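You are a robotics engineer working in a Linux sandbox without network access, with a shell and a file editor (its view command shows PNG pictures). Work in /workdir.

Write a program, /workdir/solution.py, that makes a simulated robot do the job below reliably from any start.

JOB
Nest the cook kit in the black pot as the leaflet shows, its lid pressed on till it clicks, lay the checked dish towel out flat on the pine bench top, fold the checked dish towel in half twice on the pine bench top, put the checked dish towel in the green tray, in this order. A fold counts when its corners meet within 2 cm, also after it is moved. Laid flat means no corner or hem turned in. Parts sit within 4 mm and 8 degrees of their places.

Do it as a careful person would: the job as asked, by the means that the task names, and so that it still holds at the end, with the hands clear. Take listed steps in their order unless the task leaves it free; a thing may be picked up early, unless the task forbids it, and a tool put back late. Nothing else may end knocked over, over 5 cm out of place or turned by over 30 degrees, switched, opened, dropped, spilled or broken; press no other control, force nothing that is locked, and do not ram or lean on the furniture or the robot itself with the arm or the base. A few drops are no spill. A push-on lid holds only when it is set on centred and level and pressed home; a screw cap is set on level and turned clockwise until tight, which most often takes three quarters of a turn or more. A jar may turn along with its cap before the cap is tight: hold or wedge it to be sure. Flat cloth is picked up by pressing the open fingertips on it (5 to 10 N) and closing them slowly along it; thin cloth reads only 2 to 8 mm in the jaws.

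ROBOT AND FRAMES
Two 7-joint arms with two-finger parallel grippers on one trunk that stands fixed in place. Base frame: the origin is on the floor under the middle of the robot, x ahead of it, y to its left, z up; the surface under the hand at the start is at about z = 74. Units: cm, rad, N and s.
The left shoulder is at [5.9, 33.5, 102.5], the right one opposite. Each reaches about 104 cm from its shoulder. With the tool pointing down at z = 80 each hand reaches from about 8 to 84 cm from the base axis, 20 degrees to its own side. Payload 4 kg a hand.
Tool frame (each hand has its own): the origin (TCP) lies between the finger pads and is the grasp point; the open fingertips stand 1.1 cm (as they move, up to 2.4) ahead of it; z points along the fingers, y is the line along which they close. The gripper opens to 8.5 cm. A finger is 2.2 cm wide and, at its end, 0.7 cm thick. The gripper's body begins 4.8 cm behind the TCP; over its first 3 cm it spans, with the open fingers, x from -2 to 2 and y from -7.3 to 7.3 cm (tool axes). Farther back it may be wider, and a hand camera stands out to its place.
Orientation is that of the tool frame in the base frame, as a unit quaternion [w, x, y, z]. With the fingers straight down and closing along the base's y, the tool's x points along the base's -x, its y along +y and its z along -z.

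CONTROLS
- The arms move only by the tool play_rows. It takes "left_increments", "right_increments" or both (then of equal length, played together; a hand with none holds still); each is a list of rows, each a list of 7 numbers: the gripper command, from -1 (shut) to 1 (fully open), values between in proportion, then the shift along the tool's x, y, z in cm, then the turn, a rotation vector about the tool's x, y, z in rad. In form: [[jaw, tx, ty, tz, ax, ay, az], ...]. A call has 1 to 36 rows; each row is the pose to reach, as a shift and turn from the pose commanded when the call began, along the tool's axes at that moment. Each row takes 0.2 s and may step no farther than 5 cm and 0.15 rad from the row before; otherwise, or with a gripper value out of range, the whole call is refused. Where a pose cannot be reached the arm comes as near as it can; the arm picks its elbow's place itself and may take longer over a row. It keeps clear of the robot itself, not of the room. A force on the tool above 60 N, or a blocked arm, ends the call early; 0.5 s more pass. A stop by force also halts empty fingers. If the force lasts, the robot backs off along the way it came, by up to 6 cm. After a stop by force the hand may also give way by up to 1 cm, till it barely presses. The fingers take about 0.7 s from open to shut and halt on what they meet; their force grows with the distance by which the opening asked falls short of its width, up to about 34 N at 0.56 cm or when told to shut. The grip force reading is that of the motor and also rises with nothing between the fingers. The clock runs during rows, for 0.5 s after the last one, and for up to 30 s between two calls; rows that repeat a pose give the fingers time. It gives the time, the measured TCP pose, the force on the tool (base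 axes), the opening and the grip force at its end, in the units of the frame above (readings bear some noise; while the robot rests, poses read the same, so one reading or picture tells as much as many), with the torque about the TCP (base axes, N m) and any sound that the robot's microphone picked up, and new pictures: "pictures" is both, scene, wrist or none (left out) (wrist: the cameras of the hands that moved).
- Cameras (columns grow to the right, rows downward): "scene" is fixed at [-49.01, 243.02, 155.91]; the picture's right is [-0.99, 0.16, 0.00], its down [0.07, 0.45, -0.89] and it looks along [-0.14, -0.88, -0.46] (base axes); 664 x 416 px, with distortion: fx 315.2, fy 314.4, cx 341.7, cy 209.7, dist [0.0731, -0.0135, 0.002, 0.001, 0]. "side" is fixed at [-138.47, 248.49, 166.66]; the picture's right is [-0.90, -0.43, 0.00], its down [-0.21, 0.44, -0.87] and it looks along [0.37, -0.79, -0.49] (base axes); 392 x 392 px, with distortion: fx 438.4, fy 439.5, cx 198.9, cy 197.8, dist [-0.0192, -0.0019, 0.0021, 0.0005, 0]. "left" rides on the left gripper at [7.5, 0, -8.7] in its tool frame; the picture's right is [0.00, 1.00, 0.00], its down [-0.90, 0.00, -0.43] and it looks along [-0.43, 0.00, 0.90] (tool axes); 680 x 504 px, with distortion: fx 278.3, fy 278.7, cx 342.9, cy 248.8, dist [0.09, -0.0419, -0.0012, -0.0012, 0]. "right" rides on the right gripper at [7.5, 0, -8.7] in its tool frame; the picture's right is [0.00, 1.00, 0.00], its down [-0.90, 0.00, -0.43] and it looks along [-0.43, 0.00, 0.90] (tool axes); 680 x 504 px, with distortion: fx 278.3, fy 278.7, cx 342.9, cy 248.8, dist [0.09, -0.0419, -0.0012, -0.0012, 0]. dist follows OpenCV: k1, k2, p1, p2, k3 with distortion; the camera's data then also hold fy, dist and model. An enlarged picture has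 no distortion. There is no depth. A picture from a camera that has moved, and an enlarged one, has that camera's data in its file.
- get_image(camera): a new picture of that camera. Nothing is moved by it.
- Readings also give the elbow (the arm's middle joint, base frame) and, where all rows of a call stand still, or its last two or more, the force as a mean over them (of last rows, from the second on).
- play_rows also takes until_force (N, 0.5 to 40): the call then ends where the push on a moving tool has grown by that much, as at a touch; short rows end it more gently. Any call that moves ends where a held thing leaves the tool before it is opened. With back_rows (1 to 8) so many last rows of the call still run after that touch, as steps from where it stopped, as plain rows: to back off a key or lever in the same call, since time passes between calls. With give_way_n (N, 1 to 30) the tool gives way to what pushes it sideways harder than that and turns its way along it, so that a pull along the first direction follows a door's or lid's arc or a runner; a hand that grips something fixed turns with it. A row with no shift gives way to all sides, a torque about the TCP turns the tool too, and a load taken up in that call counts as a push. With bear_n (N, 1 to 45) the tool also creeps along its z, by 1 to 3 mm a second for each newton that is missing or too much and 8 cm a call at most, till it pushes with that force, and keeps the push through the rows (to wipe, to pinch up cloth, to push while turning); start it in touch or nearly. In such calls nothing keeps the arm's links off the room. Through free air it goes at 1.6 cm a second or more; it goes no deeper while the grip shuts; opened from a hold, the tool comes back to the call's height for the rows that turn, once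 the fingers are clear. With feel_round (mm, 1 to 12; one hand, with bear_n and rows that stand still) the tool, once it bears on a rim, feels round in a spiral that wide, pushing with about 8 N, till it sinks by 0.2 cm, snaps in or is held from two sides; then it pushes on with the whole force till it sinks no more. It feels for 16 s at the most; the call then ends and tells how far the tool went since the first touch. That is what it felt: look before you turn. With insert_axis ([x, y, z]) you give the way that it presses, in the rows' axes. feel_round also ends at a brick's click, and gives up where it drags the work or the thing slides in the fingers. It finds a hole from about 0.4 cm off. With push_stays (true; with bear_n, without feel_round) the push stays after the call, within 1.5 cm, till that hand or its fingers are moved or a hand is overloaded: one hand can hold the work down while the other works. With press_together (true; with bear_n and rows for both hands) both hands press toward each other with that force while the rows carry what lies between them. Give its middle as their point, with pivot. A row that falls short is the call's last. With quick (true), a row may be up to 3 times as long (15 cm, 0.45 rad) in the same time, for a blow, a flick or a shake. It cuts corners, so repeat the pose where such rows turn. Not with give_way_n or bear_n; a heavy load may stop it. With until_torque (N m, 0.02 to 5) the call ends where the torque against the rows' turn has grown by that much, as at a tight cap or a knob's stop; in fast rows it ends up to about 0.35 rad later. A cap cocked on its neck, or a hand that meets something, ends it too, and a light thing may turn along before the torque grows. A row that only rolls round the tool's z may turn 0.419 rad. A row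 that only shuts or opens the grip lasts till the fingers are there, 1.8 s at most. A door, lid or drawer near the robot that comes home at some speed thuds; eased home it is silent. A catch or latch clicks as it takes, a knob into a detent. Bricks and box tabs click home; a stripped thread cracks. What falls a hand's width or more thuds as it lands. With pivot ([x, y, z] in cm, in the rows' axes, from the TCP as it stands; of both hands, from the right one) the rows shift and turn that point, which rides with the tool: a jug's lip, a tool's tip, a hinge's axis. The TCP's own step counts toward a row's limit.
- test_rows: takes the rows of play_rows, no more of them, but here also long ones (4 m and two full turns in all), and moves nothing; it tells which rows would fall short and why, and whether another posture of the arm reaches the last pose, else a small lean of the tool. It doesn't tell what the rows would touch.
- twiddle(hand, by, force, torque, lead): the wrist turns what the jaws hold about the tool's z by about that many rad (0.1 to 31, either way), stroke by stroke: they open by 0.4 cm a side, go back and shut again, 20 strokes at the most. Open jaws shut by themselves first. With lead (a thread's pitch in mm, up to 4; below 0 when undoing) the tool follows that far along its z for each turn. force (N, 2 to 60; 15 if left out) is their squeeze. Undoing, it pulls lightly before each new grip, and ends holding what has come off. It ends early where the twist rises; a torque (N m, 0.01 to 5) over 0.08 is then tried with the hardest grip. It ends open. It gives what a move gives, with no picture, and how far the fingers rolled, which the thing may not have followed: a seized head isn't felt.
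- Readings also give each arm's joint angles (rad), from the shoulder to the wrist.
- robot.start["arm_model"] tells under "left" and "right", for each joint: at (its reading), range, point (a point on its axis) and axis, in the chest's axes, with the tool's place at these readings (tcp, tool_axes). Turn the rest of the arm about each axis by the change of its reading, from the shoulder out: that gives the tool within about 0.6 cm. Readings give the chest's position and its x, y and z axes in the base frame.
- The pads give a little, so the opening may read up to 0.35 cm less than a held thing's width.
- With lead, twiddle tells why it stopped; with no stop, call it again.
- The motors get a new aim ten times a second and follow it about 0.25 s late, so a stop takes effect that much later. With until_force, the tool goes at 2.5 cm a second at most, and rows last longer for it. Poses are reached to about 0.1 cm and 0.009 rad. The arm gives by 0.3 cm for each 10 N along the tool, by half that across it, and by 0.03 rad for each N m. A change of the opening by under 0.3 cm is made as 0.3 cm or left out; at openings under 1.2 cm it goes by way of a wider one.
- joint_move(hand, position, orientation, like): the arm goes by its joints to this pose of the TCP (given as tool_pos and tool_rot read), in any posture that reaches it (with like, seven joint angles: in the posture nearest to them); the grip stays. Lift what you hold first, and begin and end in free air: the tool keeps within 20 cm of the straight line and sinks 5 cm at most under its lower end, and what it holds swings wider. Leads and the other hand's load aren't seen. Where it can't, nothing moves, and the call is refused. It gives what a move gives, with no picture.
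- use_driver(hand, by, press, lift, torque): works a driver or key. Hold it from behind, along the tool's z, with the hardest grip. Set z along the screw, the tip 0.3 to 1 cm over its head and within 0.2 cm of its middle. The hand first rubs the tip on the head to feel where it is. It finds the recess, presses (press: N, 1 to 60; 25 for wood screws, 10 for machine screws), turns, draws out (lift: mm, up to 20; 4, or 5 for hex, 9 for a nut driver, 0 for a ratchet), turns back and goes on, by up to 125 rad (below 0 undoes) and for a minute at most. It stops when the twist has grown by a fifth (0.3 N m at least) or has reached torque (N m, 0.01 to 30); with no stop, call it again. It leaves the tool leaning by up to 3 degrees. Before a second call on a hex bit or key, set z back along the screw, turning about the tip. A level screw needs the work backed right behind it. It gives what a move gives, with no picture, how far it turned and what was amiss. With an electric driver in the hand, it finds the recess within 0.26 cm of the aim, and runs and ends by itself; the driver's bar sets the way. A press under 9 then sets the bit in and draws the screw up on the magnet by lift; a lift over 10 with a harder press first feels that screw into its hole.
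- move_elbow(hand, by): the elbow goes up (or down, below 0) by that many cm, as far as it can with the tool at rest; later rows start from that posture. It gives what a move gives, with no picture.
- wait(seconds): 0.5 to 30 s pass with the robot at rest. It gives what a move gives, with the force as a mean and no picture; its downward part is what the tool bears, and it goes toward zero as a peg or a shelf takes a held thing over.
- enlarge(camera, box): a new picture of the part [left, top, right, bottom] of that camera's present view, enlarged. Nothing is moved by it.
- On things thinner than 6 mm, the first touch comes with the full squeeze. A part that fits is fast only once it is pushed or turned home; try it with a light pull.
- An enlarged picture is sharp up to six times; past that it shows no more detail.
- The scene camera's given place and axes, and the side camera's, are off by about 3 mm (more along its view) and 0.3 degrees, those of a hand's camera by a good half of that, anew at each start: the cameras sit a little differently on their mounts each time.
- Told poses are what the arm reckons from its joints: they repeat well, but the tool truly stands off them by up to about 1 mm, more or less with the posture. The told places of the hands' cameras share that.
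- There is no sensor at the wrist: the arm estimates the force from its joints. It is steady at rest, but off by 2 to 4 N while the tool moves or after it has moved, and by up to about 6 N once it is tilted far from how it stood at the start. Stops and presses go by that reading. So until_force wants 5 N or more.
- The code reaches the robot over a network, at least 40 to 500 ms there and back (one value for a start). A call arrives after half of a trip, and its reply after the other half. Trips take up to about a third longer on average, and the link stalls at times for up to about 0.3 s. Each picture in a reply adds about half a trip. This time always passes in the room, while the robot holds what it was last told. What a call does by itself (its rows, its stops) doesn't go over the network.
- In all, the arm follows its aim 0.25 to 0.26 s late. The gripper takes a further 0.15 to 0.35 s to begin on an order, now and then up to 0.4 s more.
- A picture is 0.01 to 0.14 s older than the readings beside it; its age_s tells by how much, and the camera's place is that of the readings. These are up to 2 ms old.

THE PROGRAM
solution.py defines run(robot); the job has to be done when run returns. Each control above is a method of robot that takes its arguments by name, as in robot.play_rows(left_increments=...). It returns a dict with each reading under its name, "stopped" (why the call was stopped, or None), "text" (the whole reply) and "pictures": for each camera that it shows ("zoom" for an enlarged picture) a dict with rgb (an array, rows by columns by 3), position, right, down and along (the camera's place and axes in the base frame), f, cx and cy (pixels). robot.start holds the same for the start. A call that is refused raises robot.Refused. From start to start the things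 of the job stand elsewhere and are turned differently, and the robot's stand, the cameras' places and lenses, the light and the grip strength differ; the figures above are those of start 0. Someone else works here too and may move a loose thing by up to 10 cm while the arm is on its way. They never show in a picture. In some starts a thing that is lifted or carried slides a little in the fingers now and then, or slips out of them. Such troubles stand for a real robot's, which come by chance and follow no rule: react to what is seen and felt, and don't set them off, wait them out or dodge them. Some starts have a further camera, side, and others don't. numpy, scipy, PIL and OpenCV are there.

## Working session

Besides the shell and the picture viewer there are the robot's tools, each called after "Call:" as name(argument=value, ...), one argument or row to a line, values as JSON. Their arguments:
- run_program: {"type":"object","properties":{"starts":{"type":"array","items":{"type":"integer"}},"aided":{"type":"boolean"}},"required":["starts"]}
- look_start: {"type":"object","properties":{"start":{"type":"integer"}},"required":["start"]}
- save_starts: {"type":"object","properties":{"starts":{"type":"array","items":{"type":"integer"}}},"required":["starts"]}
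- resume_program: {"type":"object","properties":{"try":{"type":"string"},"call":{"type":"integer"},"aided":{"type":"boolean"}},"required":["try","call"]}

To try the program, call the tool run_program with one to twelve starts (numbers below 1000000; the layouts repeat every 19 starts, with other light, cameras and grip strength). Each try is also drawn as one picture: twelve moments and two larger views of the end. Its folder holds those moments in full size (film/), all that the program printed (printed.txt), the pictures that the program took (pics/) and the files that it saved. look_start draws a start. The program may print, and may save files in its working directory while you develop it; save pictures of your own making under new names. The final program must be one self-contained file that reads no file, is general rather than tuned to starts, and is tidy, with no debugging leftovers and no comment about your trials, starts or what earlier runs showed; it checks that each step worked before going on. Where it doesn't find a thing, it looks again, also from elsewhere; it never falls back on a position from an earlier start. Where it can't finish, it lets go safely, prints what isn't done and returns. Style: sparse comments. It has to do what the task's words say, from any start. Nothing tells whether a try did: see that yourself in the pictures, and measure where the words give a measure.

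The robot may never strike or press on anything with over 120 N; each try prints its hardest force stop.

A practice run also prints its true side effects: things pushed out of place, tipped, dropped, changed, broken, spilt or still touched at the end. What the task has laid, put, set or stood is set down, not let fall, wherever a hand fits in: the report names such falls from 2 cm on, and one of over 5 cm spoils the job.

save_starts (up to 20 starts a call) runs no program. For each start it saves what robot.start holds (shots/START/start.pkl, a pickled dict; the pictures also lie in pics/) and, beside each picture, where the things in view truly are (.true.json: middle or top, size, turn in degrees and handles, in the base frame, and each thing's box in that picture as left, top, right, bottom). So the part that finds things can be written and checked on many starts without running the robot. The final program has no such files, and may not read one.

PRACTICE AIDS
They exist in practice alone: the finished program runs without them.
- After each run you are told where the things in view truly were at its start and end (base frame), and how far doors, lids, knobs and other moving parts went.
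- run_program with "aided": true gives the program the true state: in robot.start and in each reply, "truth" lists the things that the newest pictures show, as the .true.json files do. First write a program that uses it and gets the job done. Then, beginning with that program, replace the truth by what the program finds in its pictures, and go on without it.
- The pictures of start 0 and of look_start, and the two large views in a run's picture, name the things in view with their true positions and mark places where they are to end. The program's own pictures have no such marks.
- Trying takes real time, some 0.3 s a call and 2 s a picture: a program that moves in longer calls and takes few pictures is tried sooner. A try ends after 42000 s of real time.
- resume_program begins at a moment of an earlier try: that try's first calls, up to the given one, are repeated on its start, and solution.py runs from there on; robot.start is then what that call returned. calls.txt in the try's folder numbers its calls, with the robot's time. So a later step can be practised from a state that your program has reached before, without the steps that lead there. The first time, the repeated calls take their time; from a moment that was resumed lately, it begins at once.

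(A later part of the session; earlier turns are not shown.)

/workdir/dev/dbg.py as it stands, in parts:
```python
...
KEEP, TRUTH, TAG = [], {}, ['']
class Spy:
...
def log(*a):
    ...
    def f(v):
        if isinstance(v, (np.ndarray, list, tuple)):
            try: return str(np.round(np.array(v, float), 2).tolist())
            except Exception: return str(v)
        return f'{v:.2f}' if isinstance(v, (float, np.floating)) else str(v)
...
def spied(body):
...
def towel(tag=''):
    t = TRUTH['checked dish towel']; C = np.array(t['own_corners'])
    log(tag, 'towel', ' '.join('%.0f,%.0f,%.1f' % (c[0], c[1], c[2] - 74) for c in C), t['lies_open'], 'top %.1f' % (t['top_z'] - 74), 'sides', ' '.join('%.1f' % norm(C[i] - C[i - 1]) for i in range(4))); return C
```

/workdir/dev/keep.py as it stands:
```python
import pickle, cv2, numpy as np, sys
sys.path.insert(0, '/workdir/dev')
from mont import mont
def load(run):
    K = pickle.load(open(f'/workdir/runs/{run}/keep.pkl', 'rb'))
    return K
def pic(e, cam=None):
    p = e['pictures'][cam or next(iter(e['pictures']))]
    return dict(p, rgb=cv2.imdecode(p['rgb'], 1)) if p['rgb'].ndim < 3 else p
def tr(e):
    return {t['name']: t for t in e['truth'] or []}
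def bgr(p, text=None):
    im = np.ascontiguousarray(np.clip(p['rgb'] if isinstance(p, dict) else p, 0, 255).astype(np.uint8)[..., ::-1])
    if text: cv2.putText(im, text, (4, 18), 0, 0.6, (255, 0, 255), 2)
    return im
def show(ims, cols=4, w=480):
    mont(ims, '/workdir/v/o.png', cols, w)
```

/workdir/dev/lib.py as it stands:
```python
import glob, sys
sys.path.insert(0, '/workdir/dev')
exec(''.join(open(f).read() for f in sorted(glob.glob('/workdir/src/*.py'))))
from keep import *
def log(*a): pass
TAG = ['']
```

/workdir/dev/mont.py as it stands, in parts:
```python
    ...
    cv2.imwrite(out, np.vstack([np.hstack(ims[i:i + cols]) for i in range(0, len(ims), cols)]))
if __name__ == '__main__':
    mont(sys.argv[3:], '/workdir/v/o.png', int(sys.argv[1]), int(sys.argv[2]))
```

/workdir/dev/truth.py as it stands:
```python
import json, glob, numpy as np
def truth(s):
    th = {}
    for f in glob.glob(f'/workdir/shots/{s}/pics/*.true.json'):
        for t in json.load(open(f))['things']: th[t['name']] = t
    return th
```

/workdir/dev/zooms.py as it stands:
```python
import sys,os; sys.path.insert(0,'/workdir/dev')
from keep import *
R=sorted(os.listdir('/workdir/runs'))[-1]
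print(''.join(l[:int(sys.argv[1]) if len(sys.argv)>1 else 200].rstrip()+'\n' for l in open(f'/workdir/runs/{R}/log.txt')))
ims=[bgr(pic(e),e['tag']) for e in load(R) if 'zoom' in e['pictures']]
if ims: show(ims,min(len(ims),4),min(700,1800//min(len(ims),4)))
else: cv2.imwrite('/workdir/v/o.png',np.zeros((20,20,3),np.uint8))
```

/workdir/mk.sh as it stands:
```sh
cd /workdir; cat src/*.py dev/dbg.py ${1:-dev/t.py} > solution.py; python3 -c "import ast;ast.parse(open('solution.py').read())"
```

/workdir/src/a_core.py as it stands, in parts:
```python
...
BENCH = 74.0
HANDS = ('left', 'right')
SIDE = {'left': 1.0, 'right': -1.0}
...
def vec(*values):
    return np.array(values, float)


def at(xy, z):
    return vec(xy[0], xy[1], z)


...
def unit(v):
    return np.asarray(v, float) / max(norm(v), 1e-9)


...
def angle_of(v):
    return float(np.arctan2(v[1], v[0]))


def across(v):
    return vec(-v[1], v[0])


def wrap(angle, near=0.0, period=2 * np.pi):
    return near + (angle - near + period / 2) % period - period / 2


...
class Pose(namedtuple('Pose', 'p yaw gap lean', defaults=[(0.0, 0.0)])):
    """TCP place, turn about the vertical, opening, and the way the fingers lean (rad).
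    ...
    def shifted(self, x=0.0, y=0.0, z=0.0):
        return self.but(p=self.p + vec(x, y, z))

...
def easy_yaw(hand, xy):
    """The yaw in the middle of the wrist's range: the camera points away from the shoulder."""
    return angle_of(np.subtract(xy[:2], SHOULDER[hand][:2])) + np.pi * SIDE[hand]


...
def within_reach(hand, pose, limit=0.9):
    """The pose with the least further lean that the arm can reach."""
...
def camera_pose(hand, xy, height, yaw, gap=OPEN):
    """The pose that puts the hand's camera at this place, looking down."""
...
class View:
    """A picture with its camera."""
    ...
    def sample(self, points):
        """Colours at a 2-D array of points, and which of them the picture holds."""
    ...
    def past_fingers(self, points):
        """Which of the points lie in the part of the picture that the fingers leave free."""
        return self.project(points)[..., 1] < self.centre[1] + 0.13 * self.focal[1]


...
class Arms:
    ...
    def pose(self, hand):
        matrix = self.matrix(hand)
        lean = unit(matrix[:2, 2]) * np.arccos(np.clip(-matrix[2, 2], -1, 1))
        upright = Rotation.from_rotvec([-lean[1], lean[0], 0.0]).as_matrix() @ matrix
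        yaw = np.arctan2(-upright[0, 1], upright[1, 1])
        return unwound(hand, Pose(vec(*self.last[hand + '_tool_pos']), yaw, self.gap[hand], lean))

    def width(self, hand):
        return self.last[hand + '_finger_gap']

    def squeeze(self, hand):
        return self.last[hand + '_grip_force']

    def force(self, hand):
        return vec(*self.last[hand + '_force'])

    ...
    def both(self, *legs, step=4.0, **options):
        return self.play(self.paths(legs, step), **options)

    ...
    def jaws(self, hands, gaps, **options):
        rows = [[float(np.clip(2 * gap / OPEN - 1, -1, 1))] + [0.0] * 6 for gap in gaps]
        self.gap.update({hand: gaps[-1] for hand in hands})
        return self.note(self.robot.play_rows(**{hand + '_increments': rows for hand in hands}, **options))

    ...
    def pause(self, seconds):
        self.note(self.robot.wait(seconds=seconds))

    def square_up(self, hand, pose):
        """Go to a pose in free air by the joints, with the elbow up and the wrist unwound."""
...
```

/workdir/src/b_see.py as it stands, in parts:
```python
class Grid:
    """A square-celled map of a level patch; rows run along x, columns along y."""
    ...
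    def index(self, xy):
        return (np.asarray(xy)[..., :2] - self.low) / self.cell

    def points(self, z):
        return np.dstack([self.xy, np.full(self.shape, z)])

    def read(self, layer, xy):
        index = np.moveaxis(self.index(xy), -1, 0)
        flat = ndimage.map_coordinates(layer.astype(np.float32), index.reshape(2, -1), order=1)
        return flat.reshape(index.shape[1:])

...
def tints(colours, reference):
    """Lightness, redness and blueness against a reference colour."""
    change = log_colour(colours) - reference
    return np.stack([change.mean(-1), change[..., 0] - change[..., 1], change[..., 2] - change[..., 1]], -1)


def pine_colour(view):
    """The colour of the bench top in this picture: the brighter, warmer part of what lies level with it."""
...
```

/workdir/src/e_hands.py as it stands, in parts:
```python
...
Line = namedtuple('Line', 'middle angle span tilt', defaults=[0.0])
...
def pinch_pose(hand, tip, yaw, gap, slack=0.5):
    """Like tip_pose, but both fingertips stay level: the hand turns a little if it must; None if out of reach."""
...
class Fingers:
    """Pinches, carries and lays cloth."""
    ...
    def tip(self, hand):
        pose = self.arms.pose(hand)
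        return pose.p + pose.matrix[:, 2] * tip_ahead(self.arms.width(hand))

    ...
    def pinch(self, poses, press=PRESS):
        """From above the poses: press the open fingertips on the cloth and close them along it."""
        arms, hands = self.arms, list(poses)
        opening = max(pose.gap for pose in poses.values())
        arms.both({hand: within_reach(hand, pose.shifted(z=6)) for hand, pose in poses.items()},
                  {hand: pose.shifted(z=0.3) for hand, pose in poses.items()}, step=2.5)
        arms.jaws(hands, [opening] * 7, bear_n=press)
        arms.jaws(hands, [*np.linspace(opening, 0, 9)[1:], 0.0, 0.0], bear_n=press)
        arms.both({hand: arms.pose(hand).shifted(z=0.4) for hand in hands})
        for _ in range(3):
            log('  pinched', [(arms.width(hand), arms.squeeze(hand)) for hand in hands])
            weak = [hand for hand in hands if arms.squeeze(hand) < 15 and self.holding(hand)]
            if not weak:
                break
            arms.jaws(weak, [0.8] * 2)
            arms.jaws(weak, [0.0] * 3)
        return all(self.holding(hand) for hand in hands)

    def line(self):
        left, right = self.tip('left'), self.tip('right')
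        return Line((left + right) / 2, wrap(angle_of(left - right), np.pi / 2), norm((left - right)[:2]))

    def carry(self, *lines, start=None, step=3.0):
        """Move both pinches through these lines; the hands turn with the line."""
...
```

View /workdir/v/o.png

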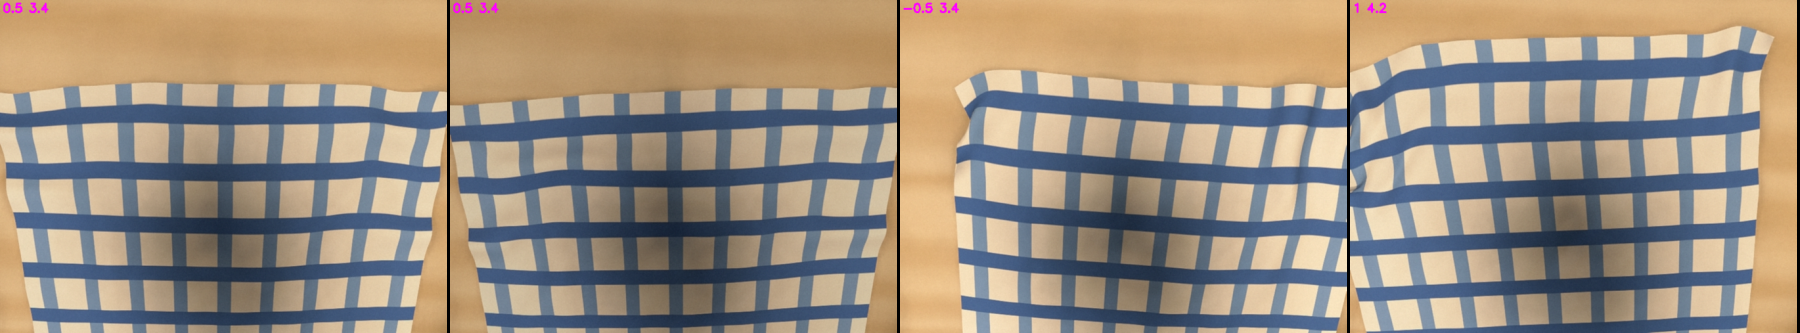

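```bash
cd /workdir && cat > dev/t.py <<'E'

def body(robot):
    a = Arms(robot); a.pause(0.5); f = Fingers(a)
    LOOK = {'left': Pose(vec(45, 25, 108), np.pi, 4.5), 'right': camera_pose('right', (60, -20), 116, np.pi)}
    def look(tag):
        a.both(LOOK)
        TAG[0] = tag; a.look('right'); return towel(tag)
    for h in HANDS: a.square_up(h, LOOK[h])
    C = look('before')
    turn, inset, opening = 0, 3.0, 3.5
    far = sorted(range(4), key=lambda i: -C[i][0])[:2]; far.sort(key=lambda i: -C[i][1])
    poses = {}
    for h, i in zip(HANDS, far):
        b = unit(unit(C[i - 1] - C[i]) + unit(C[(i + 1) % 4] - C[i]))[:2]
        poses[h] = pinch_pose(h, at(C[i][:2] + inset * b, BENCH + 0.2), wrap(angle_of(b) + SIDE[h] * turn * np.pi / 2, easy_yaw(h, C[i]) - 0.2 * SIDE[h], np.pi), opening)
        log(h, poses[h].p, poses[h].yaw, poses[h].lean)
    a.both({h: within_reach(h, p.shifted(z=14)) for h, p in poses.items()})
    def say(tag):
        log(tag, *[(h, a.width(h), a.squeeze(h), a.force(h).tolist(), round(f.tip(h)[2], 2)) for h in HANDS])
        TAG[0] = tag
        for h in HANDS: a.look(h, (230, 220, 450, 380))
    a.both({hand: within_reach(hand, pose.shifted(z=6)) for hand, pose in poses.items()}, {hand: pose.shifted(z=0.3) for hand, pose in poses.items()}, step=2.5)
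    a.jaws(HANDS, [opening] * 7, bear_n=7); say('bear')
    g = np.linspace(opening, 0, 9)[1:]
    a.jaws(HANDS, list(g[:4]), bear_n=7); say('half')
    a.jaws(HANDS, list(g[4:6]), bear_n=7); say('3/4')
    a.jaws(HANDS, [*g[6:], 0, 0], bear_n=7); say('shut')
    a.both({hand: a.pose(hand).shifted(z=0.4) for hand in HANDS}); say('eased')
    a.both({hand: a.pose(hand).shifted(z=3) for hand in HANDS}); say('lifted')

run = spied(body)
E
sh mk.sh
```

```text
(no output)
```

Call:
resume_program(
  try="031_start0",
  call=111,
  aided=true,
)

```text
start 0: the program ran to its end; ended at 299 s after 25 calls; force stops 0; side effects: camp towel is still touched; picture: runs/034_start0/film.png
truly, at the start (base frame, cm): windscreen ring middle [52.5, 23.5, 77.7], turned -90.0 degrees; brass dish middle [31.0, 20.2, 75.9], turned 76.0 degrees; purple can stove middle [41.5, 24.5, 77.2], turned -90.0 degrees; orange flame cover middle [41.3, 7.5, 76.7], turned -90.0 degrees; white fuel measure middle [42.2, 14.9, 75.7], turned 149.0 degrees; billy lid middle [29.2, 8.0, 76.3], turned -14.0 degrees; checked dish towel middle [44.8, -21.9, 76.7], its own corners [[47.0, -34.4, 74.1], [41.2, -24.8, 74.1], [51.6, -10.4, 74.1], [45.3, -27.0, 80.6]], 15% lying open; pine bench top top [61.5, -20.5, 74.0], turned 90.0 degrees; camp tray top [40.0, -56.0, 74.4], turned -93.0 degrees; black billy pot middle [52.3, 8.8, 78.8], turned -90.0 degrees; cook kit board middle [42.5, 16.0, 75.0], turned -90.0 degrees; cook kit leaflet middle [90.4, -24.8, 87.3], turned -90.0 degrees
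truly, at the end (base frame, cm): windscreen ring middle [52.5, 23.5, 77.7], turned -90.0 degrees; brass dish middle [31.0, 20.2, 75.9], turned 76.0 degrees; purple can stove middle [41.5, 24.5, 77.2], turned -90.0 degrees; orange flame cover middle [41.3, 7.5, 76.7], turned -90.0 degrees; white fuel measure middle [42.2, 14.9, 75.7], turned 149.0 degrees; billy lid middle [29.2, 8.1, 76.3], turned -14.0 degrees; checked dish towel middle [47.8, -18.4, 74.3], its own corners [[69.4, -35.6, 77.0], [69.5, -1.8, 74.3], [26.3, -0.3, 74.4], [27.0, -36.1, 74.1]], 94% lying open; pine bench top top [61.5, -20.5, 74.0], turned 90.0 degrees; camp tray top [40.0, -56.0, 74.4], turned -93.0 degrees; black billy pot middle [52.3, 8.8, 78.8], turned -90.0 degrees; green camp t-shirt middle [71.1, -56.0, 77.5], its own corners (two of the hem, then the upper outer ends) [[79.2, -56.4, 74.2], [71.6, -58.3, 74.1], [69.5, -46.1, 74.1], [77.2, -63.3, 74.3]], the middle of its top edge [62.0, -50.7, 74.2], 17% lying open; cook kit leaflet middle [90.4, -24.8, 87.3], turned -90.0 degrees; cook kit board middle [42.5, 16.0, 75.0], turned -90.0 degrees; green tray middle [40.0, -56.0, 75.5], turned -93.0 degrees; three-armed rotor middle [61.7, -3.0, 42.8], turned -90.0 degrees; compass cross middle [59.5, 14.0, 42.6], turned -45.0 degrees
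```

```bash
cd /workdir && python3 dev/zooms.py 170
```

```text
[5 276s p1] before towel 69,-36,0.3 68,-1,0.3 26,0,0.5 26,-36,0.1 0.97 top 1.4 sides 43.7 34.9 41.4 35.6
[5 276s p1] left [65.81, -2.75, 76.51] 3.94 [-0.0, -0.0]
[5 276s p1] right [67.13, -33.42, 76.51] -3.91 [-0.0, 0.0]
[8 283s p1] bear ('left', 3.47, 0.7, [-0.8, -0.8, 7.0], np.float64(74.14)) ('right', 3.53, 0.9, [-3.0, -1.0, 7.7], np.float64(74.15))
[11 291s p3] half ('left', 1.64, 2.0, [1.0, 0.1, 7.8], np.float64(74.14)) ('right', 1.76, 0.0, [-1.4, -1.4, 7.2], np.float64(74.17))
[14 293s p5] 3/4 ('left', 0.59, 0.1, [1.1, -0.7, 6.1], np.float64(74.14)) ('right', 0.65, 2.1, [-1.2, -1.4, 6.2], np.float64(74.17))
[17 296s p7] shut ('left', 0.0, 27.2, [0.0, 0.2, 7.0], np.float64(74.13)) ('right', 0.23, 33.9, [-2.2, -1.7, 6.3], np.float64(74.17))
[20 297s p9] eased ('left', 0.0, 27.4, [1.1, 1.0, 3.4], np.float64(74.14)) ('right', 0.23, 33.9, [-1.5, -0.5, 0.9], np.float64(74.15))
[23 299s p11] lifted ('left', 0.0, 27.2, [0.5, 0.1, 1.1], np.float64(76.91)) ('right', 0.23, 33.6, [-3.2, -3.4, -0.1], np.float64(76.82))
```

View /workdir/v/o.png

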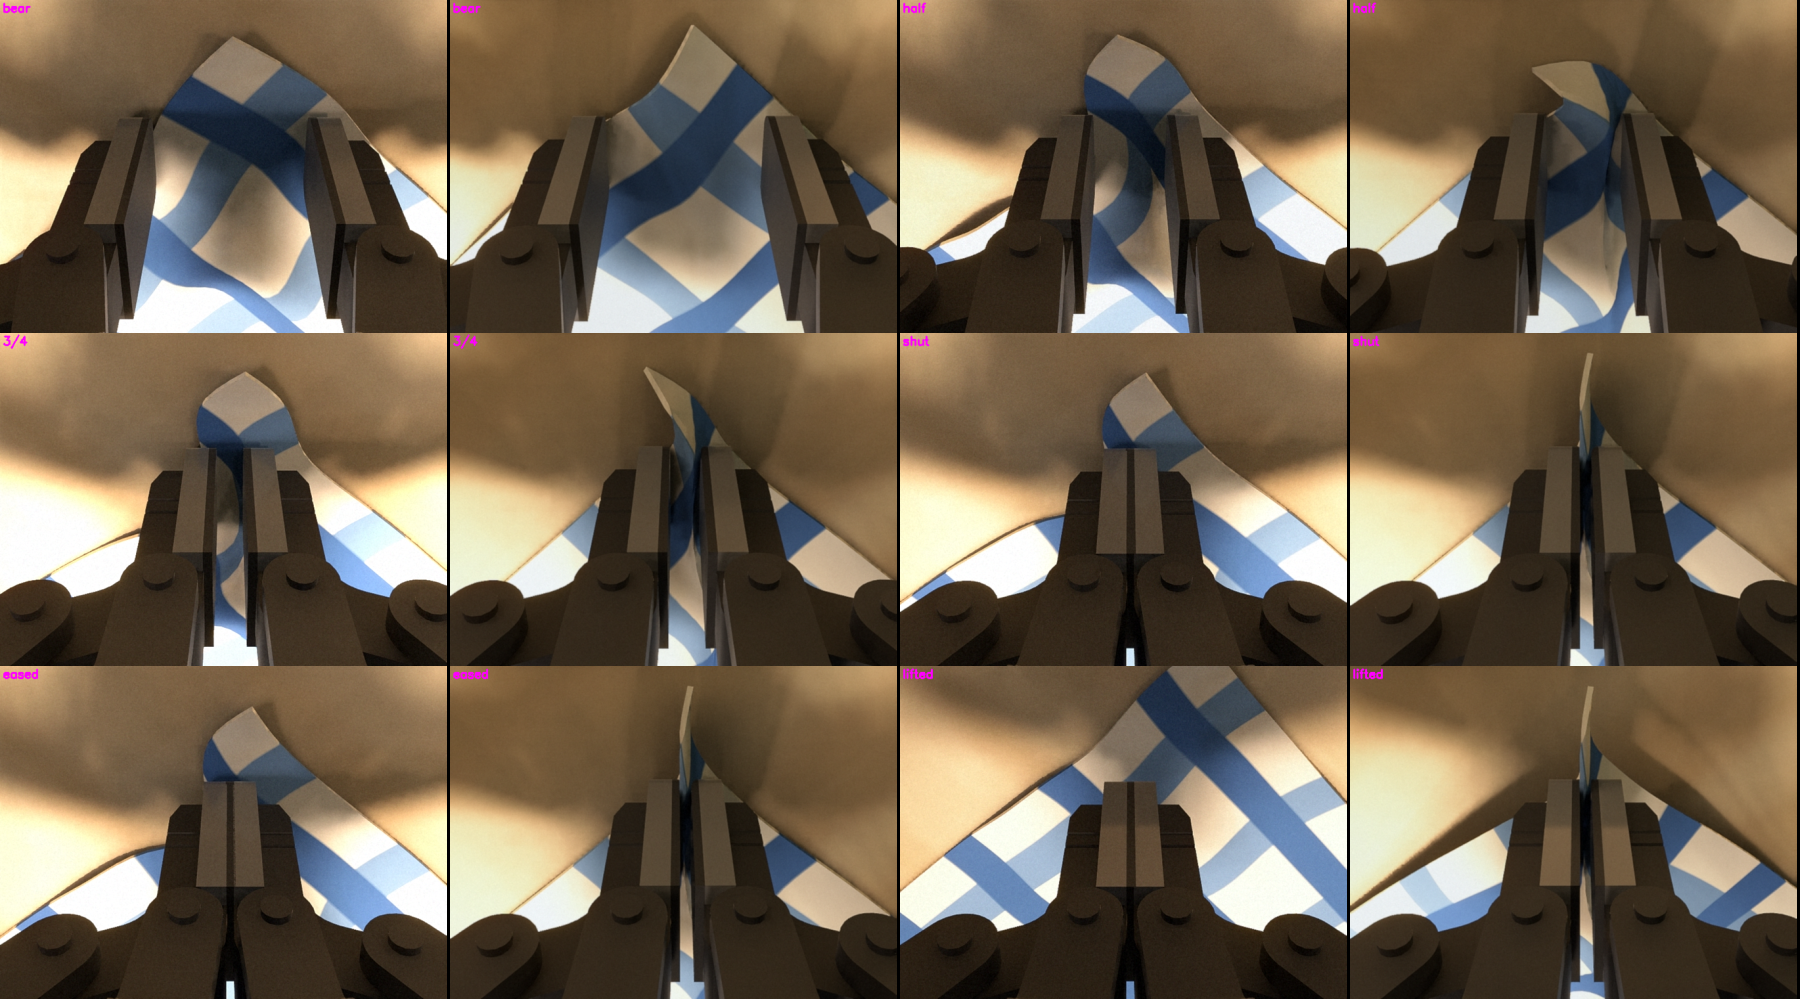

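```bash
cd /workdir && sed -i "s/            log('  pinched', \[(arms.width(hand), arms.squeeze(hand)) for hand in hands\])/            log('  pinched', *['%.2f\/%.0f' % (arms.width(hand), arms.squeeze(hand)) for hand in hands])/" src/e_hands.py && cat > dev/t.py <<'E'

def body(robot):
    a = Arms(robot); a.pause(0.5); f = Fingers(a)
    LOOK = {'left': Pose(vec(45, 25, 108), np.pi, 4.5), 'right': camera_pose('right', (60, -20), 116, np.pi)}
    def look(tag):
        a.both(LOOK)
        TAG[0] = tag; a.look('right'); return towel(tag)
    for h in HANDS: a.square_up(h, LOOK[h])
    C = look('before')
    V = {'A': (0, 3.0, 2.0, 4.5, 7), 'B': (0, 3.0, 2.0, 4.5, 10), 'C': (1, 2.7, 2.7, 4.8, 10), 'D': (0, 3.6, 2.2, 5.5, 9)}
    for name in 'ABCD' * 4:
        diag, ix, iy, opening, press = V[name]
        far = sorted(range(4), key=lambda i: -C[i][0])[:2]; far.sort(key=lambda i: -C[i][1])
        poses = {}
        for h, i, j in zip(HANDS, far, far[::-1]):
            u = unit((C[j] - C[i])[:2]); w = across(u) * -SIDE[h]
            yaw = angle_of(u + w * diag)
            poses[h] = pinch_pose(h, at(C[i][:2] + iy * u + ix * w, BENCH + 0.2), wrap(yaw, easy_yaw(h, C[i]) - 0.2 * SIDE[h], np.pi), opening)
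        a.both({h: within_reach(h, p.shifted(z=14)) for h, p in poses.items()})
        if f.pinch(poses, press):
            span = 35.6 - 2 * iy - 1.2
            Y = -20.5
            f.carry(Line(vec(50, Y, 108), np.pi / 2, span), Line(vec(36, Y, 119), np.pi / 2, span), Line(vec(18, Y, 119), np.pi / 2, span), Line(vec(18, Y, 110), np.pi / 2, span))
            a.pause(1.0)
            tilt = -0.3
            f.carry(Line(vec(54, Y, 82), np.pi / 2, span, tilt), Line(vec(63, Y, 76), np.pi / 2, span, tilt), Line(vec(65, Y, 74.8), np.pi / 2, span + 0.5, tilt), step=2)
            log('  F', a.force('left')[1], a.force('right')[1])
        else: name += 'miss'
        a.jaws(HANDS, [0.0] * 6, bear_n=3); a.jaws(HANDS, list(np.linspace(0, opening + 0.5, 6)), bear_n=3)
        a.both({h: within_reach(h, a.pose(h).shifted(z=8)) for h in HANDS}, step=2)
        C = look(name)

run = spied(body)
E
sh mk.sh; cat > dev/tops.py <<'E'
"""Rectified views of a run's pictures: tops.py RUN [cols] [first] [last] [x0 x1 y0 y1]"""
import os
exec(open('/workdir/dev/lib.py').read())
def top(e, box=(16, 80, -55, 10), cell=0.2, marks=True):
    cam = next(iter(e['pictures'])); v = View(pic(e, cam))
    g = Grid((box[0], box[2]), (box[1], box[3]), cell)
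    c, seen = v.sample(g.points(74.2)); im = bgr(c * seen[..., None])
    for p in tr(e).get('checked dish towel', {}).get('own_corners', []) if marks else []:
        i = g.index(p); cv2.circle(im, (int(i[1]), int(i[0])), 3, (0, 0, 255), 1)
    return np.ascontiguousarray(im[::-1, ::-1])
def sheet(ims, cols, out='/workdir/v/o.png'):
    h = max(i.shape[0] for i in ims); w = max(i.shape[1] for i in ims)
    ims = [np.pad(i, ((0, h - i.shape[0] + 2), (0, w - i.shape[1] + 2), (0, 0))) for i in ims]
    while len(ims) % cols: ims.append(ims[0] * 0)
    cv2.imwrite(out, np.vstack([np.hstack(ims[i:i + cols]) for i in range(0, len(ims), cols)]))
def label(im, text):
    cv2.putText(im, text, (3, 13), 0, 0.45, (255, 0, 255), 1); return im
if __name__ == '__main__':
    A = sys.argv[1:]
    R = sorted(os.listdir('/workdir/runs'))[-1] if A[0] == '-' else A[0]
    K = load(R); lo, hi = (int(A[2]), int(A[3])) if len(A) > 3 else (0, 999)
    box = tuple(map(float, A[4:8])) if len(A) > 7 else (16, 80, -55, 10)
    cell = float(A[8]) if len(A) > 8 else 0.25
    sheet([label(top(e, box, cell), f'{i} {e["tag"]}') for i, e in enumerate(K) if lo <= i <= hi and e['tag']], int(A[1]))
E
```

```text
(no output)
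```

Call:
resume_program(
  try="031_start0",
  call=111,
  aided=true,
)

```text
start 0: the program ran to its end; ended at 892 s after 214 calls; force stops 0; side effects: none; picture: runs/035_start0/film.png
truly, at the start (base frame, cm): windscreen ring middle [52.5, 23.5, 77.7], turned -90.0 degrees; brass dish middle [31.0, 20.2, 75.9], turned 76.0 degrees; purple can stove middle [41.5, 24.5, 77.2], turned -90.0 degrees; orange flame cover middle [41.3, 7.5, 76.7], turned -90.0 degrees; white fuel measure middle [42.2, 14.9, 75.7], turned 149.0 degrees; billy lid middle [29.2, 8.0, 76.3], turned -14.0 degrees; checked dish towel middle [44.8, -21.9, 76.7], its own corners [[47.0, -34.4, 74.1], [41.2, -24.8, 74.1], [51.6, -10.4, 74.1], [45.3, -27.0, 80.6]], 15% lying open; pine bench top top [61.5, -20.5, 74.0], turned 90.0 degrees; camp tray top [40.0, -56.0, 74.4], turned -93.0 degrees; black billy pot middle [52.3, 8.8, 78.8], turned -90.0 degrees; cook kit board middle [42.5, 16.0, 75.0], turned -90.0 degrees; cook kit leaflet middle [90.4, -24.8, 87.3], turned -90.0 degrees
truly, at the end (base frame, cm): windscreen ring middle [52.2, 23.4, 77.7], turned -91.0 degrees; brass dish middle [30.6, 20.5, 75.9], turned 75.0 degrees; purple can stove middle [41.2, 24.6, 77.2], turned -91.0 degrees; orange flame cover middle [40.7, 7.6, 76.7], turned -91.0 degrees; white fuel measure middle [41.7, 15.0, 75.7], turned 148.0 degrees; billy lid middle [28.6, 8.4, 76.3], turned -15.0 degrees; checked dish towel middle [58.6, -14.9, 74.7], its own corners [[54.0, -36.7, 74.5], [46.0, -9.1, 74.1], [55.2, 2.6, 76.8], [45.5, -25.3, 74.1]], 45% lying open; pine bench top top [61.5, -20.5, 74.0], turned 90.0 degrees; camp tray top [40.0, -56.0, 74.4], turned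 -93.0 degrees; cook kit board middle [42.0, 16.1, 75.0], turned -91.0 degrees; black billy pot middle [51.9, 9.6, 78.8], turned -88.0 degrees; cook kit leaflet middle [90.4, -24.8, 87.3], turned -90.0 degrees
```

```bash
cd /workdir && cut -d']' -f2- runs/$(ls runs | tail -1)/log.txt | sed 's/towel.* \([01]\.[0-9][0-9]\) top/\1 top/' | tr '\n' ' ' | sed 's/sides[ 0-9.]*/\n/g'; python3 dev/tops.py - 6 2 99 58 74 -42 2 0.15
```

```text
 before 0.97 top 1.4 
pinched 0.40/8 0.23/34    pinched 0.36/22 0.23/34    F -2.30 0.70  A 0.94 top 2.4 
pinched 0.36/7 0.23/34    pinched 0.32/27 0.23/34    F -3.20 0.20  B 0.92 top 2.7 
pinched 0.23/34 0.29/33    F -8.90 5.30  C 0.95 top 1.6 
pinched 0.40/6 0.56/4    pinched 0.32/26 0.23/22    F -5.80 3.50  D 0.91 top 2.6 
pinched 0.56/6 0.23/33    pinched 0.29/16 0.23/34    F -3.70 1.10  A 0.87 top 2.4 
pinched 0.36/4 0.29/5    pinched 0.23/33 0.23/23    F -11.80 8.30  B 0.72 top 2.7 
pinched 0.36/7 0.00/22    pinched 0.20/17 0.00/23  Cmiss 0.68 top 2.9 
pinched 0.65/15 0.00/9  Dmiss 0.65 top 2.8 
pinched 0.20/33 0.00/25  Amiss 0.64 top 2.9 
pinched 0.20/34 0.00/19  Bmiss 0.64 top 3.0 
pinched 0.43/5 0.20/34    pinched 0.23/34 0.20/34    F -17.00 15.30  C 0.41 top 3.7 
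pinched 0.00/23 0.00/28  Dmiss 0.43 top 3.5 
!! stopped in row 1 (left hand): the held thing left the tool; the commanded pose is now the measured one    pinched 0.00/27 0.13/34  Amiss 0.44 top 3.4 
pinched 0.00/24 0.13/32     !! stopped in row 4 (left hand): the held thing left the tool; the commanded pose is now the measured one  Bmiss 0.44 top 3.4 
pinched 0.00/27 0.00/27  Cmiss 0.45 top 3.3 
!! stopped in row 5 (left hand): the held thing left the tool; the commanded pose is now the measured one    pinched 0.00/27 0.00/26  Dmiss 0.45 top 3.3 
```

View /workdir/v/o.png

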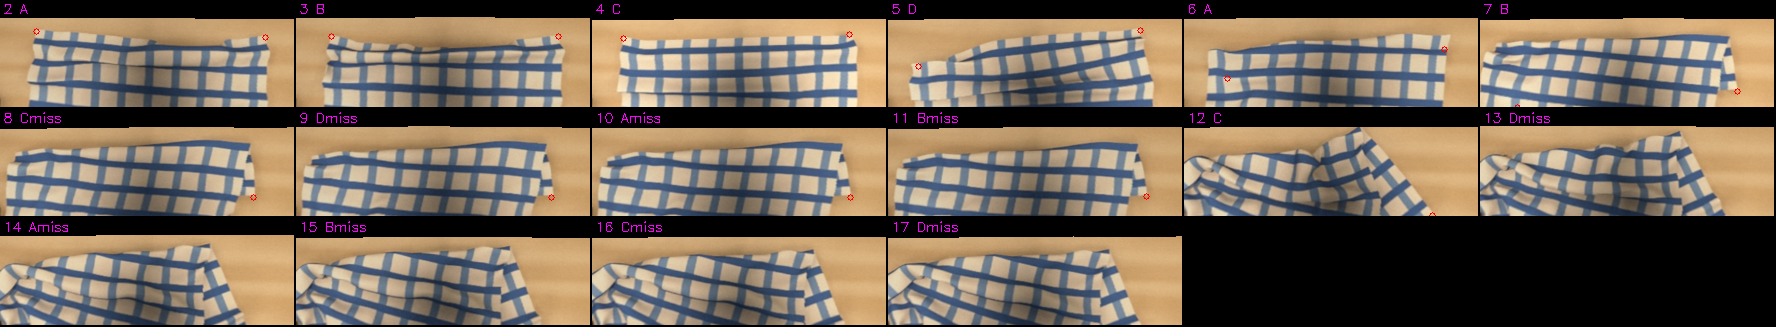

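```bash
cd /workdir && cat > dev/t.py <<'E'

def body(robot):
    a = Arms(robot); a.pause(0.5); f = Fingers(a)
    LOOK = {'left': Pose(vec(45, 25, 108), np.pi, 4.5), 'right': camera_pose('right', (60, -20), 116, np.pi)}
    def look(tag):
        a.both(LOOK)
        TAG[0] = tag; a.look('right'); return towel(tag)
    for h in HANDS: a.square_up(h, LOOK[h])
    C = look('before')
    V = {'A': (3.4, 4.5, 9, 3, (2.0, 1.5)), 'B': (3.4, 4.5, 9, 5, (3.5, 1.0)), 'C': (3.0, 4.0, 10, 3, (3.0, 2.5))}
    for name in 'ABC' * 2:
        inset, opening, press, soft, wipe = V[name]
        far = sorted(range(4), key=lambda i: -C[i][0])[:2]; far.sort(key=lambda i: -C[i][1])
        poses = {}
        for h, i, j in zip(HANDS, far, far[::-1]):
            u = unit((C[j] - C[i])[:2]); w = across(u) * -SIDE[h]
            poses[h] = pinch_pose(h, at(C[i][:2] + inset * unit(u + w), BENCH + 0.2), wrap(angle_of(u + w), easy_yaw(h, C[i]) - 0.2 * SIDE[h], np.pi), opening)
        a.both({h: within_reach(h, p.shifted(z=14)) for h, p in poses.items()})
        if f.pinch(poses, press):
            span = f.line().span + 0.3
            Y = -20.5
            f.carry(Line(vec(50, Y, 108), np.pi / 2, span), Line(vec(36, Y, 119), np.pi / 2, span), Line(vec(18, Y, 119), np.pi / 2, span), Line(vec(18, Y, 110), np.pi / 2, span))
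            a.pause(1.0)
            f.carry(Line(vec(52, Y, 82), np.pi / 2, span), Line(vec(61, Y, 76), np.pi / 2, span), Line(vec(63, Y, 74.6), np.pi / 2, span + 0.5), step=2)
            log('  span', span, 'F', a.force('left')[1], a.force('right')[1])
        else: name += 'miss'
        a.jaws(HANDS, [0.0] * 4, bear_n=soft); a.jaws(HANDS, list(np.linspace(0, opening + 0.3, 5)[1:]), bear_n=soft)
        a.both({h: a.pose(h).shifted(wipe[0], wipe[1] * SIDE[h]) for h in HANDS}, step=0.5, bear_n=soft)
        a.both({h: within_reach(h, a.pose(h).shifted(z=8)) for h in HANDS}, step=2)
        C = look(name)
        if TRUTH['checked dish towel']['lies_open'] < 0.88: break

run = spied(body)
E
sh mk.sh; cat > dev/brief.sh <<'E'
cd /workdir; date; cut -d']' -f2- runs/${1:-$(ls runs | tail -1)}/log.txt | sed 's/towel.* \([01]\.[0-9][0-9]\) top/\1 top/' | tr '\n' ' ' | sed 's/\(sides[ 0-9.]*\)/\1\n/g'
E
```

```text
(no output)
```

Call:
resume_program(
  try="031_start0",
  call=111,
  aided=true,
)

```text
start 0: the program ran to its end; ended at 570 s after 109 calls; force stops 0; side effects: none; picture: runs/036_start0/film.png
truly, at the start (base frame, cm): windscreen ring middle [52.5, 23.5, 77.7], turned -90.0 degrees; brass dish middle [31.0, 20.2, 75.9], turned 76.0 degrees; purple can stove middle [41.5, 24.5, 77.2], turned -90.0 degrees; orange flame cover middle [41.3, 7.5, 76.7], turned -90.0 degrees; white fuel measure middle [42.2, 14.9, 75.7], turned 149.0 degrees; billy lid middle [29.2, 8.0, 76.3], turned -14.0 degrees; checked dish towel middle [44.8, -21.9, 76.7], its own corners [[47.0, -34.4, 74.1], [41.2, -24.8, 74.1], [51.6, -10.4, 74.1], [45.3, -27.0, 80.6]], 15% lying open; pine bench top top [61.5, -20.5, 74.0], turned 90.0 degrees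; camp tray top [40.0, -56.0, 74.4], turned -93.0 degrees; black billy pot middle [52.3, 8.8, 78.8], turned -90.0 degrees; cook kit board middle [42.5, 16.0, 75.0], turned -90.0 degrees; cook kit leaflet middle [90.4, -24.8, 87.3], turned -90.0 degrees
truly, at the end (base frame, cm): windscreen ring middle [52.5, 23.5, 77.7], turned -90.0 degrees; brass dish middle [31.0, 20.2, 75.9], turned 76.0 degrees; purple can stove middle [41.5, 24.5, 77.2], turned -90.0 degrees; orange flame cover middle [41.3, 7.5, 76.7], turned -90.0 degrees; white fuel measure middle [42.2, 14.9, 75.7], turned 149.0 degrees; billy lid middle [29.2, 8.1, 76.3], turned -14.0 degrees; checked dish towel middle [47.6, -20.5, 74.2], its own corners [[68.8, -38.8, 74.3], [69.0, -3.9, 75.2], [27.2, -1.6, 74.5], [25.3, -36.8, 74.1]], 98% lying open; pine bench top top [61.5, -20.5, 74.0], turned 90.0 degrees; camp tray top [40.0, -56.0, 74.4], turned -93.0 degrees; cook kit board middle [42.5, 16.0, 75.0], turned -90.0 degrees; black billy pot middle [52.3, 8.8, 78.8], turned -90.0 degrees
```

```bash
cd /workdir && sh dev/brief.sh; python3 dev/tops.py - 6 2 99 20 74 -42 2 0.15
```

```text
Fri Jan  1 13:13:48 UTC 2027
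 before 0.97 top 1.4 sides 43.7 34.9 41.4 35.6    
pinched 0.76/23 0.43/5    pinched 0.72/22 0.23/25    span 29.23 F -5.70 5.90  A 0.95 top 1.4 sides 43.0 32.9 42.8 35.4    
pinched 0.43/5 0.23/34    pinched 0.20/18 0.23/34    span 27.81 F -2.00 -0.80  B 0.98 top 1.6 sides 43.6 32.6 41.4 35.3    
pinched 0.36/7 0.23/34    pinched 0.29/28 0.23/34    span 27.86 F -3.70 3.10  C 0.97 top 1.6 sides 43.3 32.9 40.7 35.3    
pinched 0.23/34 0.23/34    span 27.80 F -9.50 6.60  A 0.97 top 1.7 sides 42.7 33.4 41.5 34.8    
pinched 0.23/34 0.23/34    span 28.20 F -4.90 4.40  B 0.98 top 1.6 sides 42.7 33.5 42.4 35.4    
pinched 0.20/34 0.40/6    pinched 0.20/34 0.23/16    span 29.01 F -6.40 3.70  C 0.98 top 1.2 sides 43.5 34.9 41.9 35.3 
```

View /workdir/v/o.png

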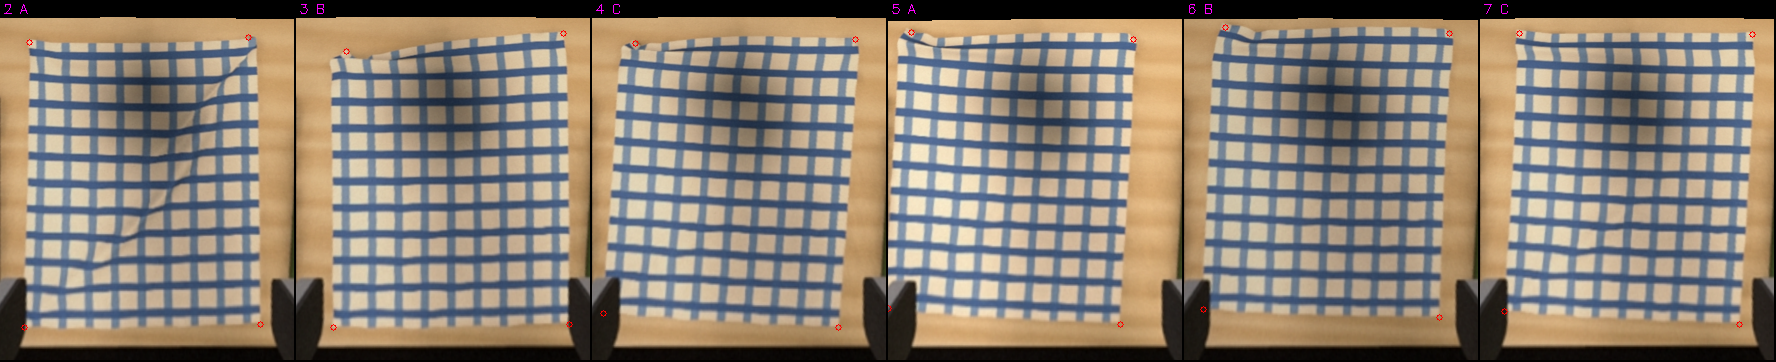

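```bash
cd /workdir; for r in runs/02[4-6]* runs/03*; do echo "$r $(stat -c %y $r/calls.txt | cut -c12-19) $(stat -c %y $r/log.txt 2>/dev/null| cut -c12-19) $(stat -c %y $r/film.png | cut -c12-19) $(tail -1 $r/calls.txt | cut -c1-30) $(ls -lt --time-style=+%T $r/pics | sed -n '2p;$p' | awk '{printf "%s ", $6}')"; done
```

```text
runs/024_start10 00:00:00 09:14:04 00:00:00 125 208.2 s get_image 00:00:00 00:00:00 
runs/024_start13 00:00:00 09:13:29 00:00:00 125 167.3 s get_image 00:00:00 00:00:00 
runs/024_start2 00:00:00 09:13:27 00:00:00 115 172.4 s get_image 00:00:00 00:00:00 
runs/025_start10 00:00:00 09:19:51 00:00:00 157 255.2 s get_image 00:00:00 00:00:00 
runs/025_start13 00:00:00 09:19:32 00:00:00 153 218.4 s get_image 00:00:00 00:00:00 
runs/025_start2 00:00:00 09:19:55 00:00:00 168 246.7 s get_image 00:00:00 00:00:00 
runs/026_start41 00:00:00 09:25:15 00:00:00 127 192.6 s get_image 00:00:00 00:00:00 
runs/026_start42 00:00:00 09:27:06 00:00:00 187 290.8 s get_image 00:00:00 00:00:00 
runs/026_start44 00:00:00 09:25:24 00:00:00 128 213.1 s get_image 00:00:00 00:00:00 
runs/026_start45 00:00:00 09:25:30 00:00:00 128 222.3 s get_image 00:00:00 00:00:00 
runs/026_start47 00:00:00 09:25:30 00:00:00 129 211.3 s get_image 00:00:00 00:00:00 
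runs/026_start49 00:00:00 09:24:10 00:00:00 84 153.3 s get_image 00:00:00 00:00:00 
runs/030_start0 00:00:00 09:56:50 00:00:00 95 226.1 s enlarge 00:00:00 00:00:00 
runs/031_start0 00:00:00 11:21:44 00:00:00 130 323.9 s enlarge 00:00:00 00:00:00 
runs/032_start0 00:00:00 11:34:33 00:00:00 121 288.9 s play_rows 00:00:00 00:00:00 
runs/033_start0 00:00:00 11:53:09 00:00:00 228 593.5 s enlarge 00:00:00 00:00:00 
runs/034_start0 00:00:00 11:55:28 00:00:00 136 299.1 s enlarge 00:00:00 00:00:00 
runs/035_start0 00:00:00 12:32:47 00:00:00 325 891.7 s get_image 00:00:00 00:00:00 
runs/036_start0 00:00:00 13:13:23 00:00:00 220 570.0 s get_image 00:00:00 00:00:00 
```

```bash
cd /workdir && python3 - <<'E'
exec(open('/workdir/dev/lib.py').read())
from truth import truth
import pickle
rows=[]
for s in range(39):
    p=pickle.load(open(f'shots/{s}/start.pkl','rb'))['pictures']['right']; t=truth(s); v=View(p); pine=pine_colour(v)
    def f(c,r,z):
        g=Grid(np.array(c[:2])-r,np.array(c[:2])+r,0.15); col,seen=v.sample(g.points(z)); k=tints(col,pine)[seen&v.past_fingers(g.points(z))]
        return np.stack([k[:,2]-k[:,1],k[:,2],k[:,0]],1)
    tw=f(t['checked dish towel']['centre'],np.array([3,7]),77)
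    if len(tw)<500: continue
    o=tw[np.argsort(tw[:,0])]; n=len(o)
    tray=f(t['camp tray']['top'],np.array([8,8]),74.4); lid=f(np.array(t['billy lid']['centre'])+[3,0,0],np.array([.8,.8]),76)
    b=f([t['pine bench top']['top'][0]-39.5+14,t['checked dish towel']['centre'][1]-3],np.array([10,9]),74)
    med=lambda a: np.median(a,0) if len(a) else np.full(3,np.nan)
    rows.append(np.r_[o[int(n*.25)][:1],med(o[int(n*.88):int(n*.96)])[:2],med(tray)[:2],med(lid)[:2],np.percentile(b[:,0],[2,98]),np.percentile(b[:,1],98),pine[2]-pine[0]])
r=np.array(rows)
print('white cool | dark cool blue | tray cool blue | lid cool blue | pine cool lo hi, blue hi | abs')
for q in (0,10,50,90,100): print(q,np.round(np.nanpercentile(r,q,axis=0),2))
E
```

```text
Traceback (most recent call last):
  File "<stdin>", line 14, in <module>
KeyError: 'pine bench top'
```

```bash
cd /workdir && python3 - <<'E'
exec(open('/workdir/dev/lib.py').read())
from truth import truth
import pickle
rows=[]
for s in range(39):
    p=pickle.load(open(f'shots/{s}/start.pkl','rb'))['pictures']['right']; t={**truth(s%19),**truth(s)}; v=View(p); pine=pine_colour(v)
    def f(c,r,z):
        g=Grid(np.array(c[:2])-r,np.array(c[:2])+r,0.15); col,seen=v.sample(g.points(z)); k=tints(col,pine)[seen&v.past_fingers(g.points(z))]
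        return np.stack([k[:,2]-k[:,1],k[:,2],k[:,0]],1)
    tw=f(t['checked dish towel']['centre'],np.array([3,7]),77)
    if len(tw)<500: continue
    o=tw[np.argsort(tw[:,0])]; n=len(o)
    tray=f(t['camp tray']['top'],np.array([8,8]),74.4); lid=f(np.array(t['billy lid']['centre'])+[3,0,0],np.array([.8,.8]),76)
    b=f([t['pine bench top']['top'][0]-39.5+8,t['checked dish towel']['centre'][1]-3],np.array([6,9]),74)
    if not len(b): continue
    med=lambda a: np.median(a,0) if len(a) else np.full(3,np.nan)
    rows.append(np.r_[o[int(n*.25)][:1],med(o[int(n*.88):int(n*.96)])[:2],med(tray)[:2],med(lid)[:2],np.percentile(b[:,0],[2,98]),np.percentile(b[:,1],98),pine[2]-pine[0]])
r=np.array(rows)
print(len(r),'white cool | dark cool blue | tray cool blue | lid cool blue | pine cool lo hi, blue hi | abs')
for q in (0,10,50,90,100): print(q,np.round(np.nanpercentile(r,q,axis=0),2))
E
```

```text
38 white cool | dark cool blue | tray cool blue | lid cool blue | pine cool lo hi, blue hi | abs
0 [ 0.25  0.89  0.53  0.15 -0.28  0.28  0.2  -0.1   0.    0.01 -0.53]
10 [ 0.26  0.98  0.57  0.18 -0.26  0.3   0.21 -0.08  0.05  0.03 -0.49]
50 [ 0.3   1.04  0.59  0.2  -0.24  0.33  0.23 -0.05  0.07  0.04 -0.43]
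90 [ 0.37  1.08  0.62  0.22 -0.22  0.35  0.24 -0.03  0.1   0.06 -0.37]
100 [ 0.46  1.11  0.64  0.23 -0.21  0.37  0.25 -0.02  0.14  0.06 -0.3 ]
```

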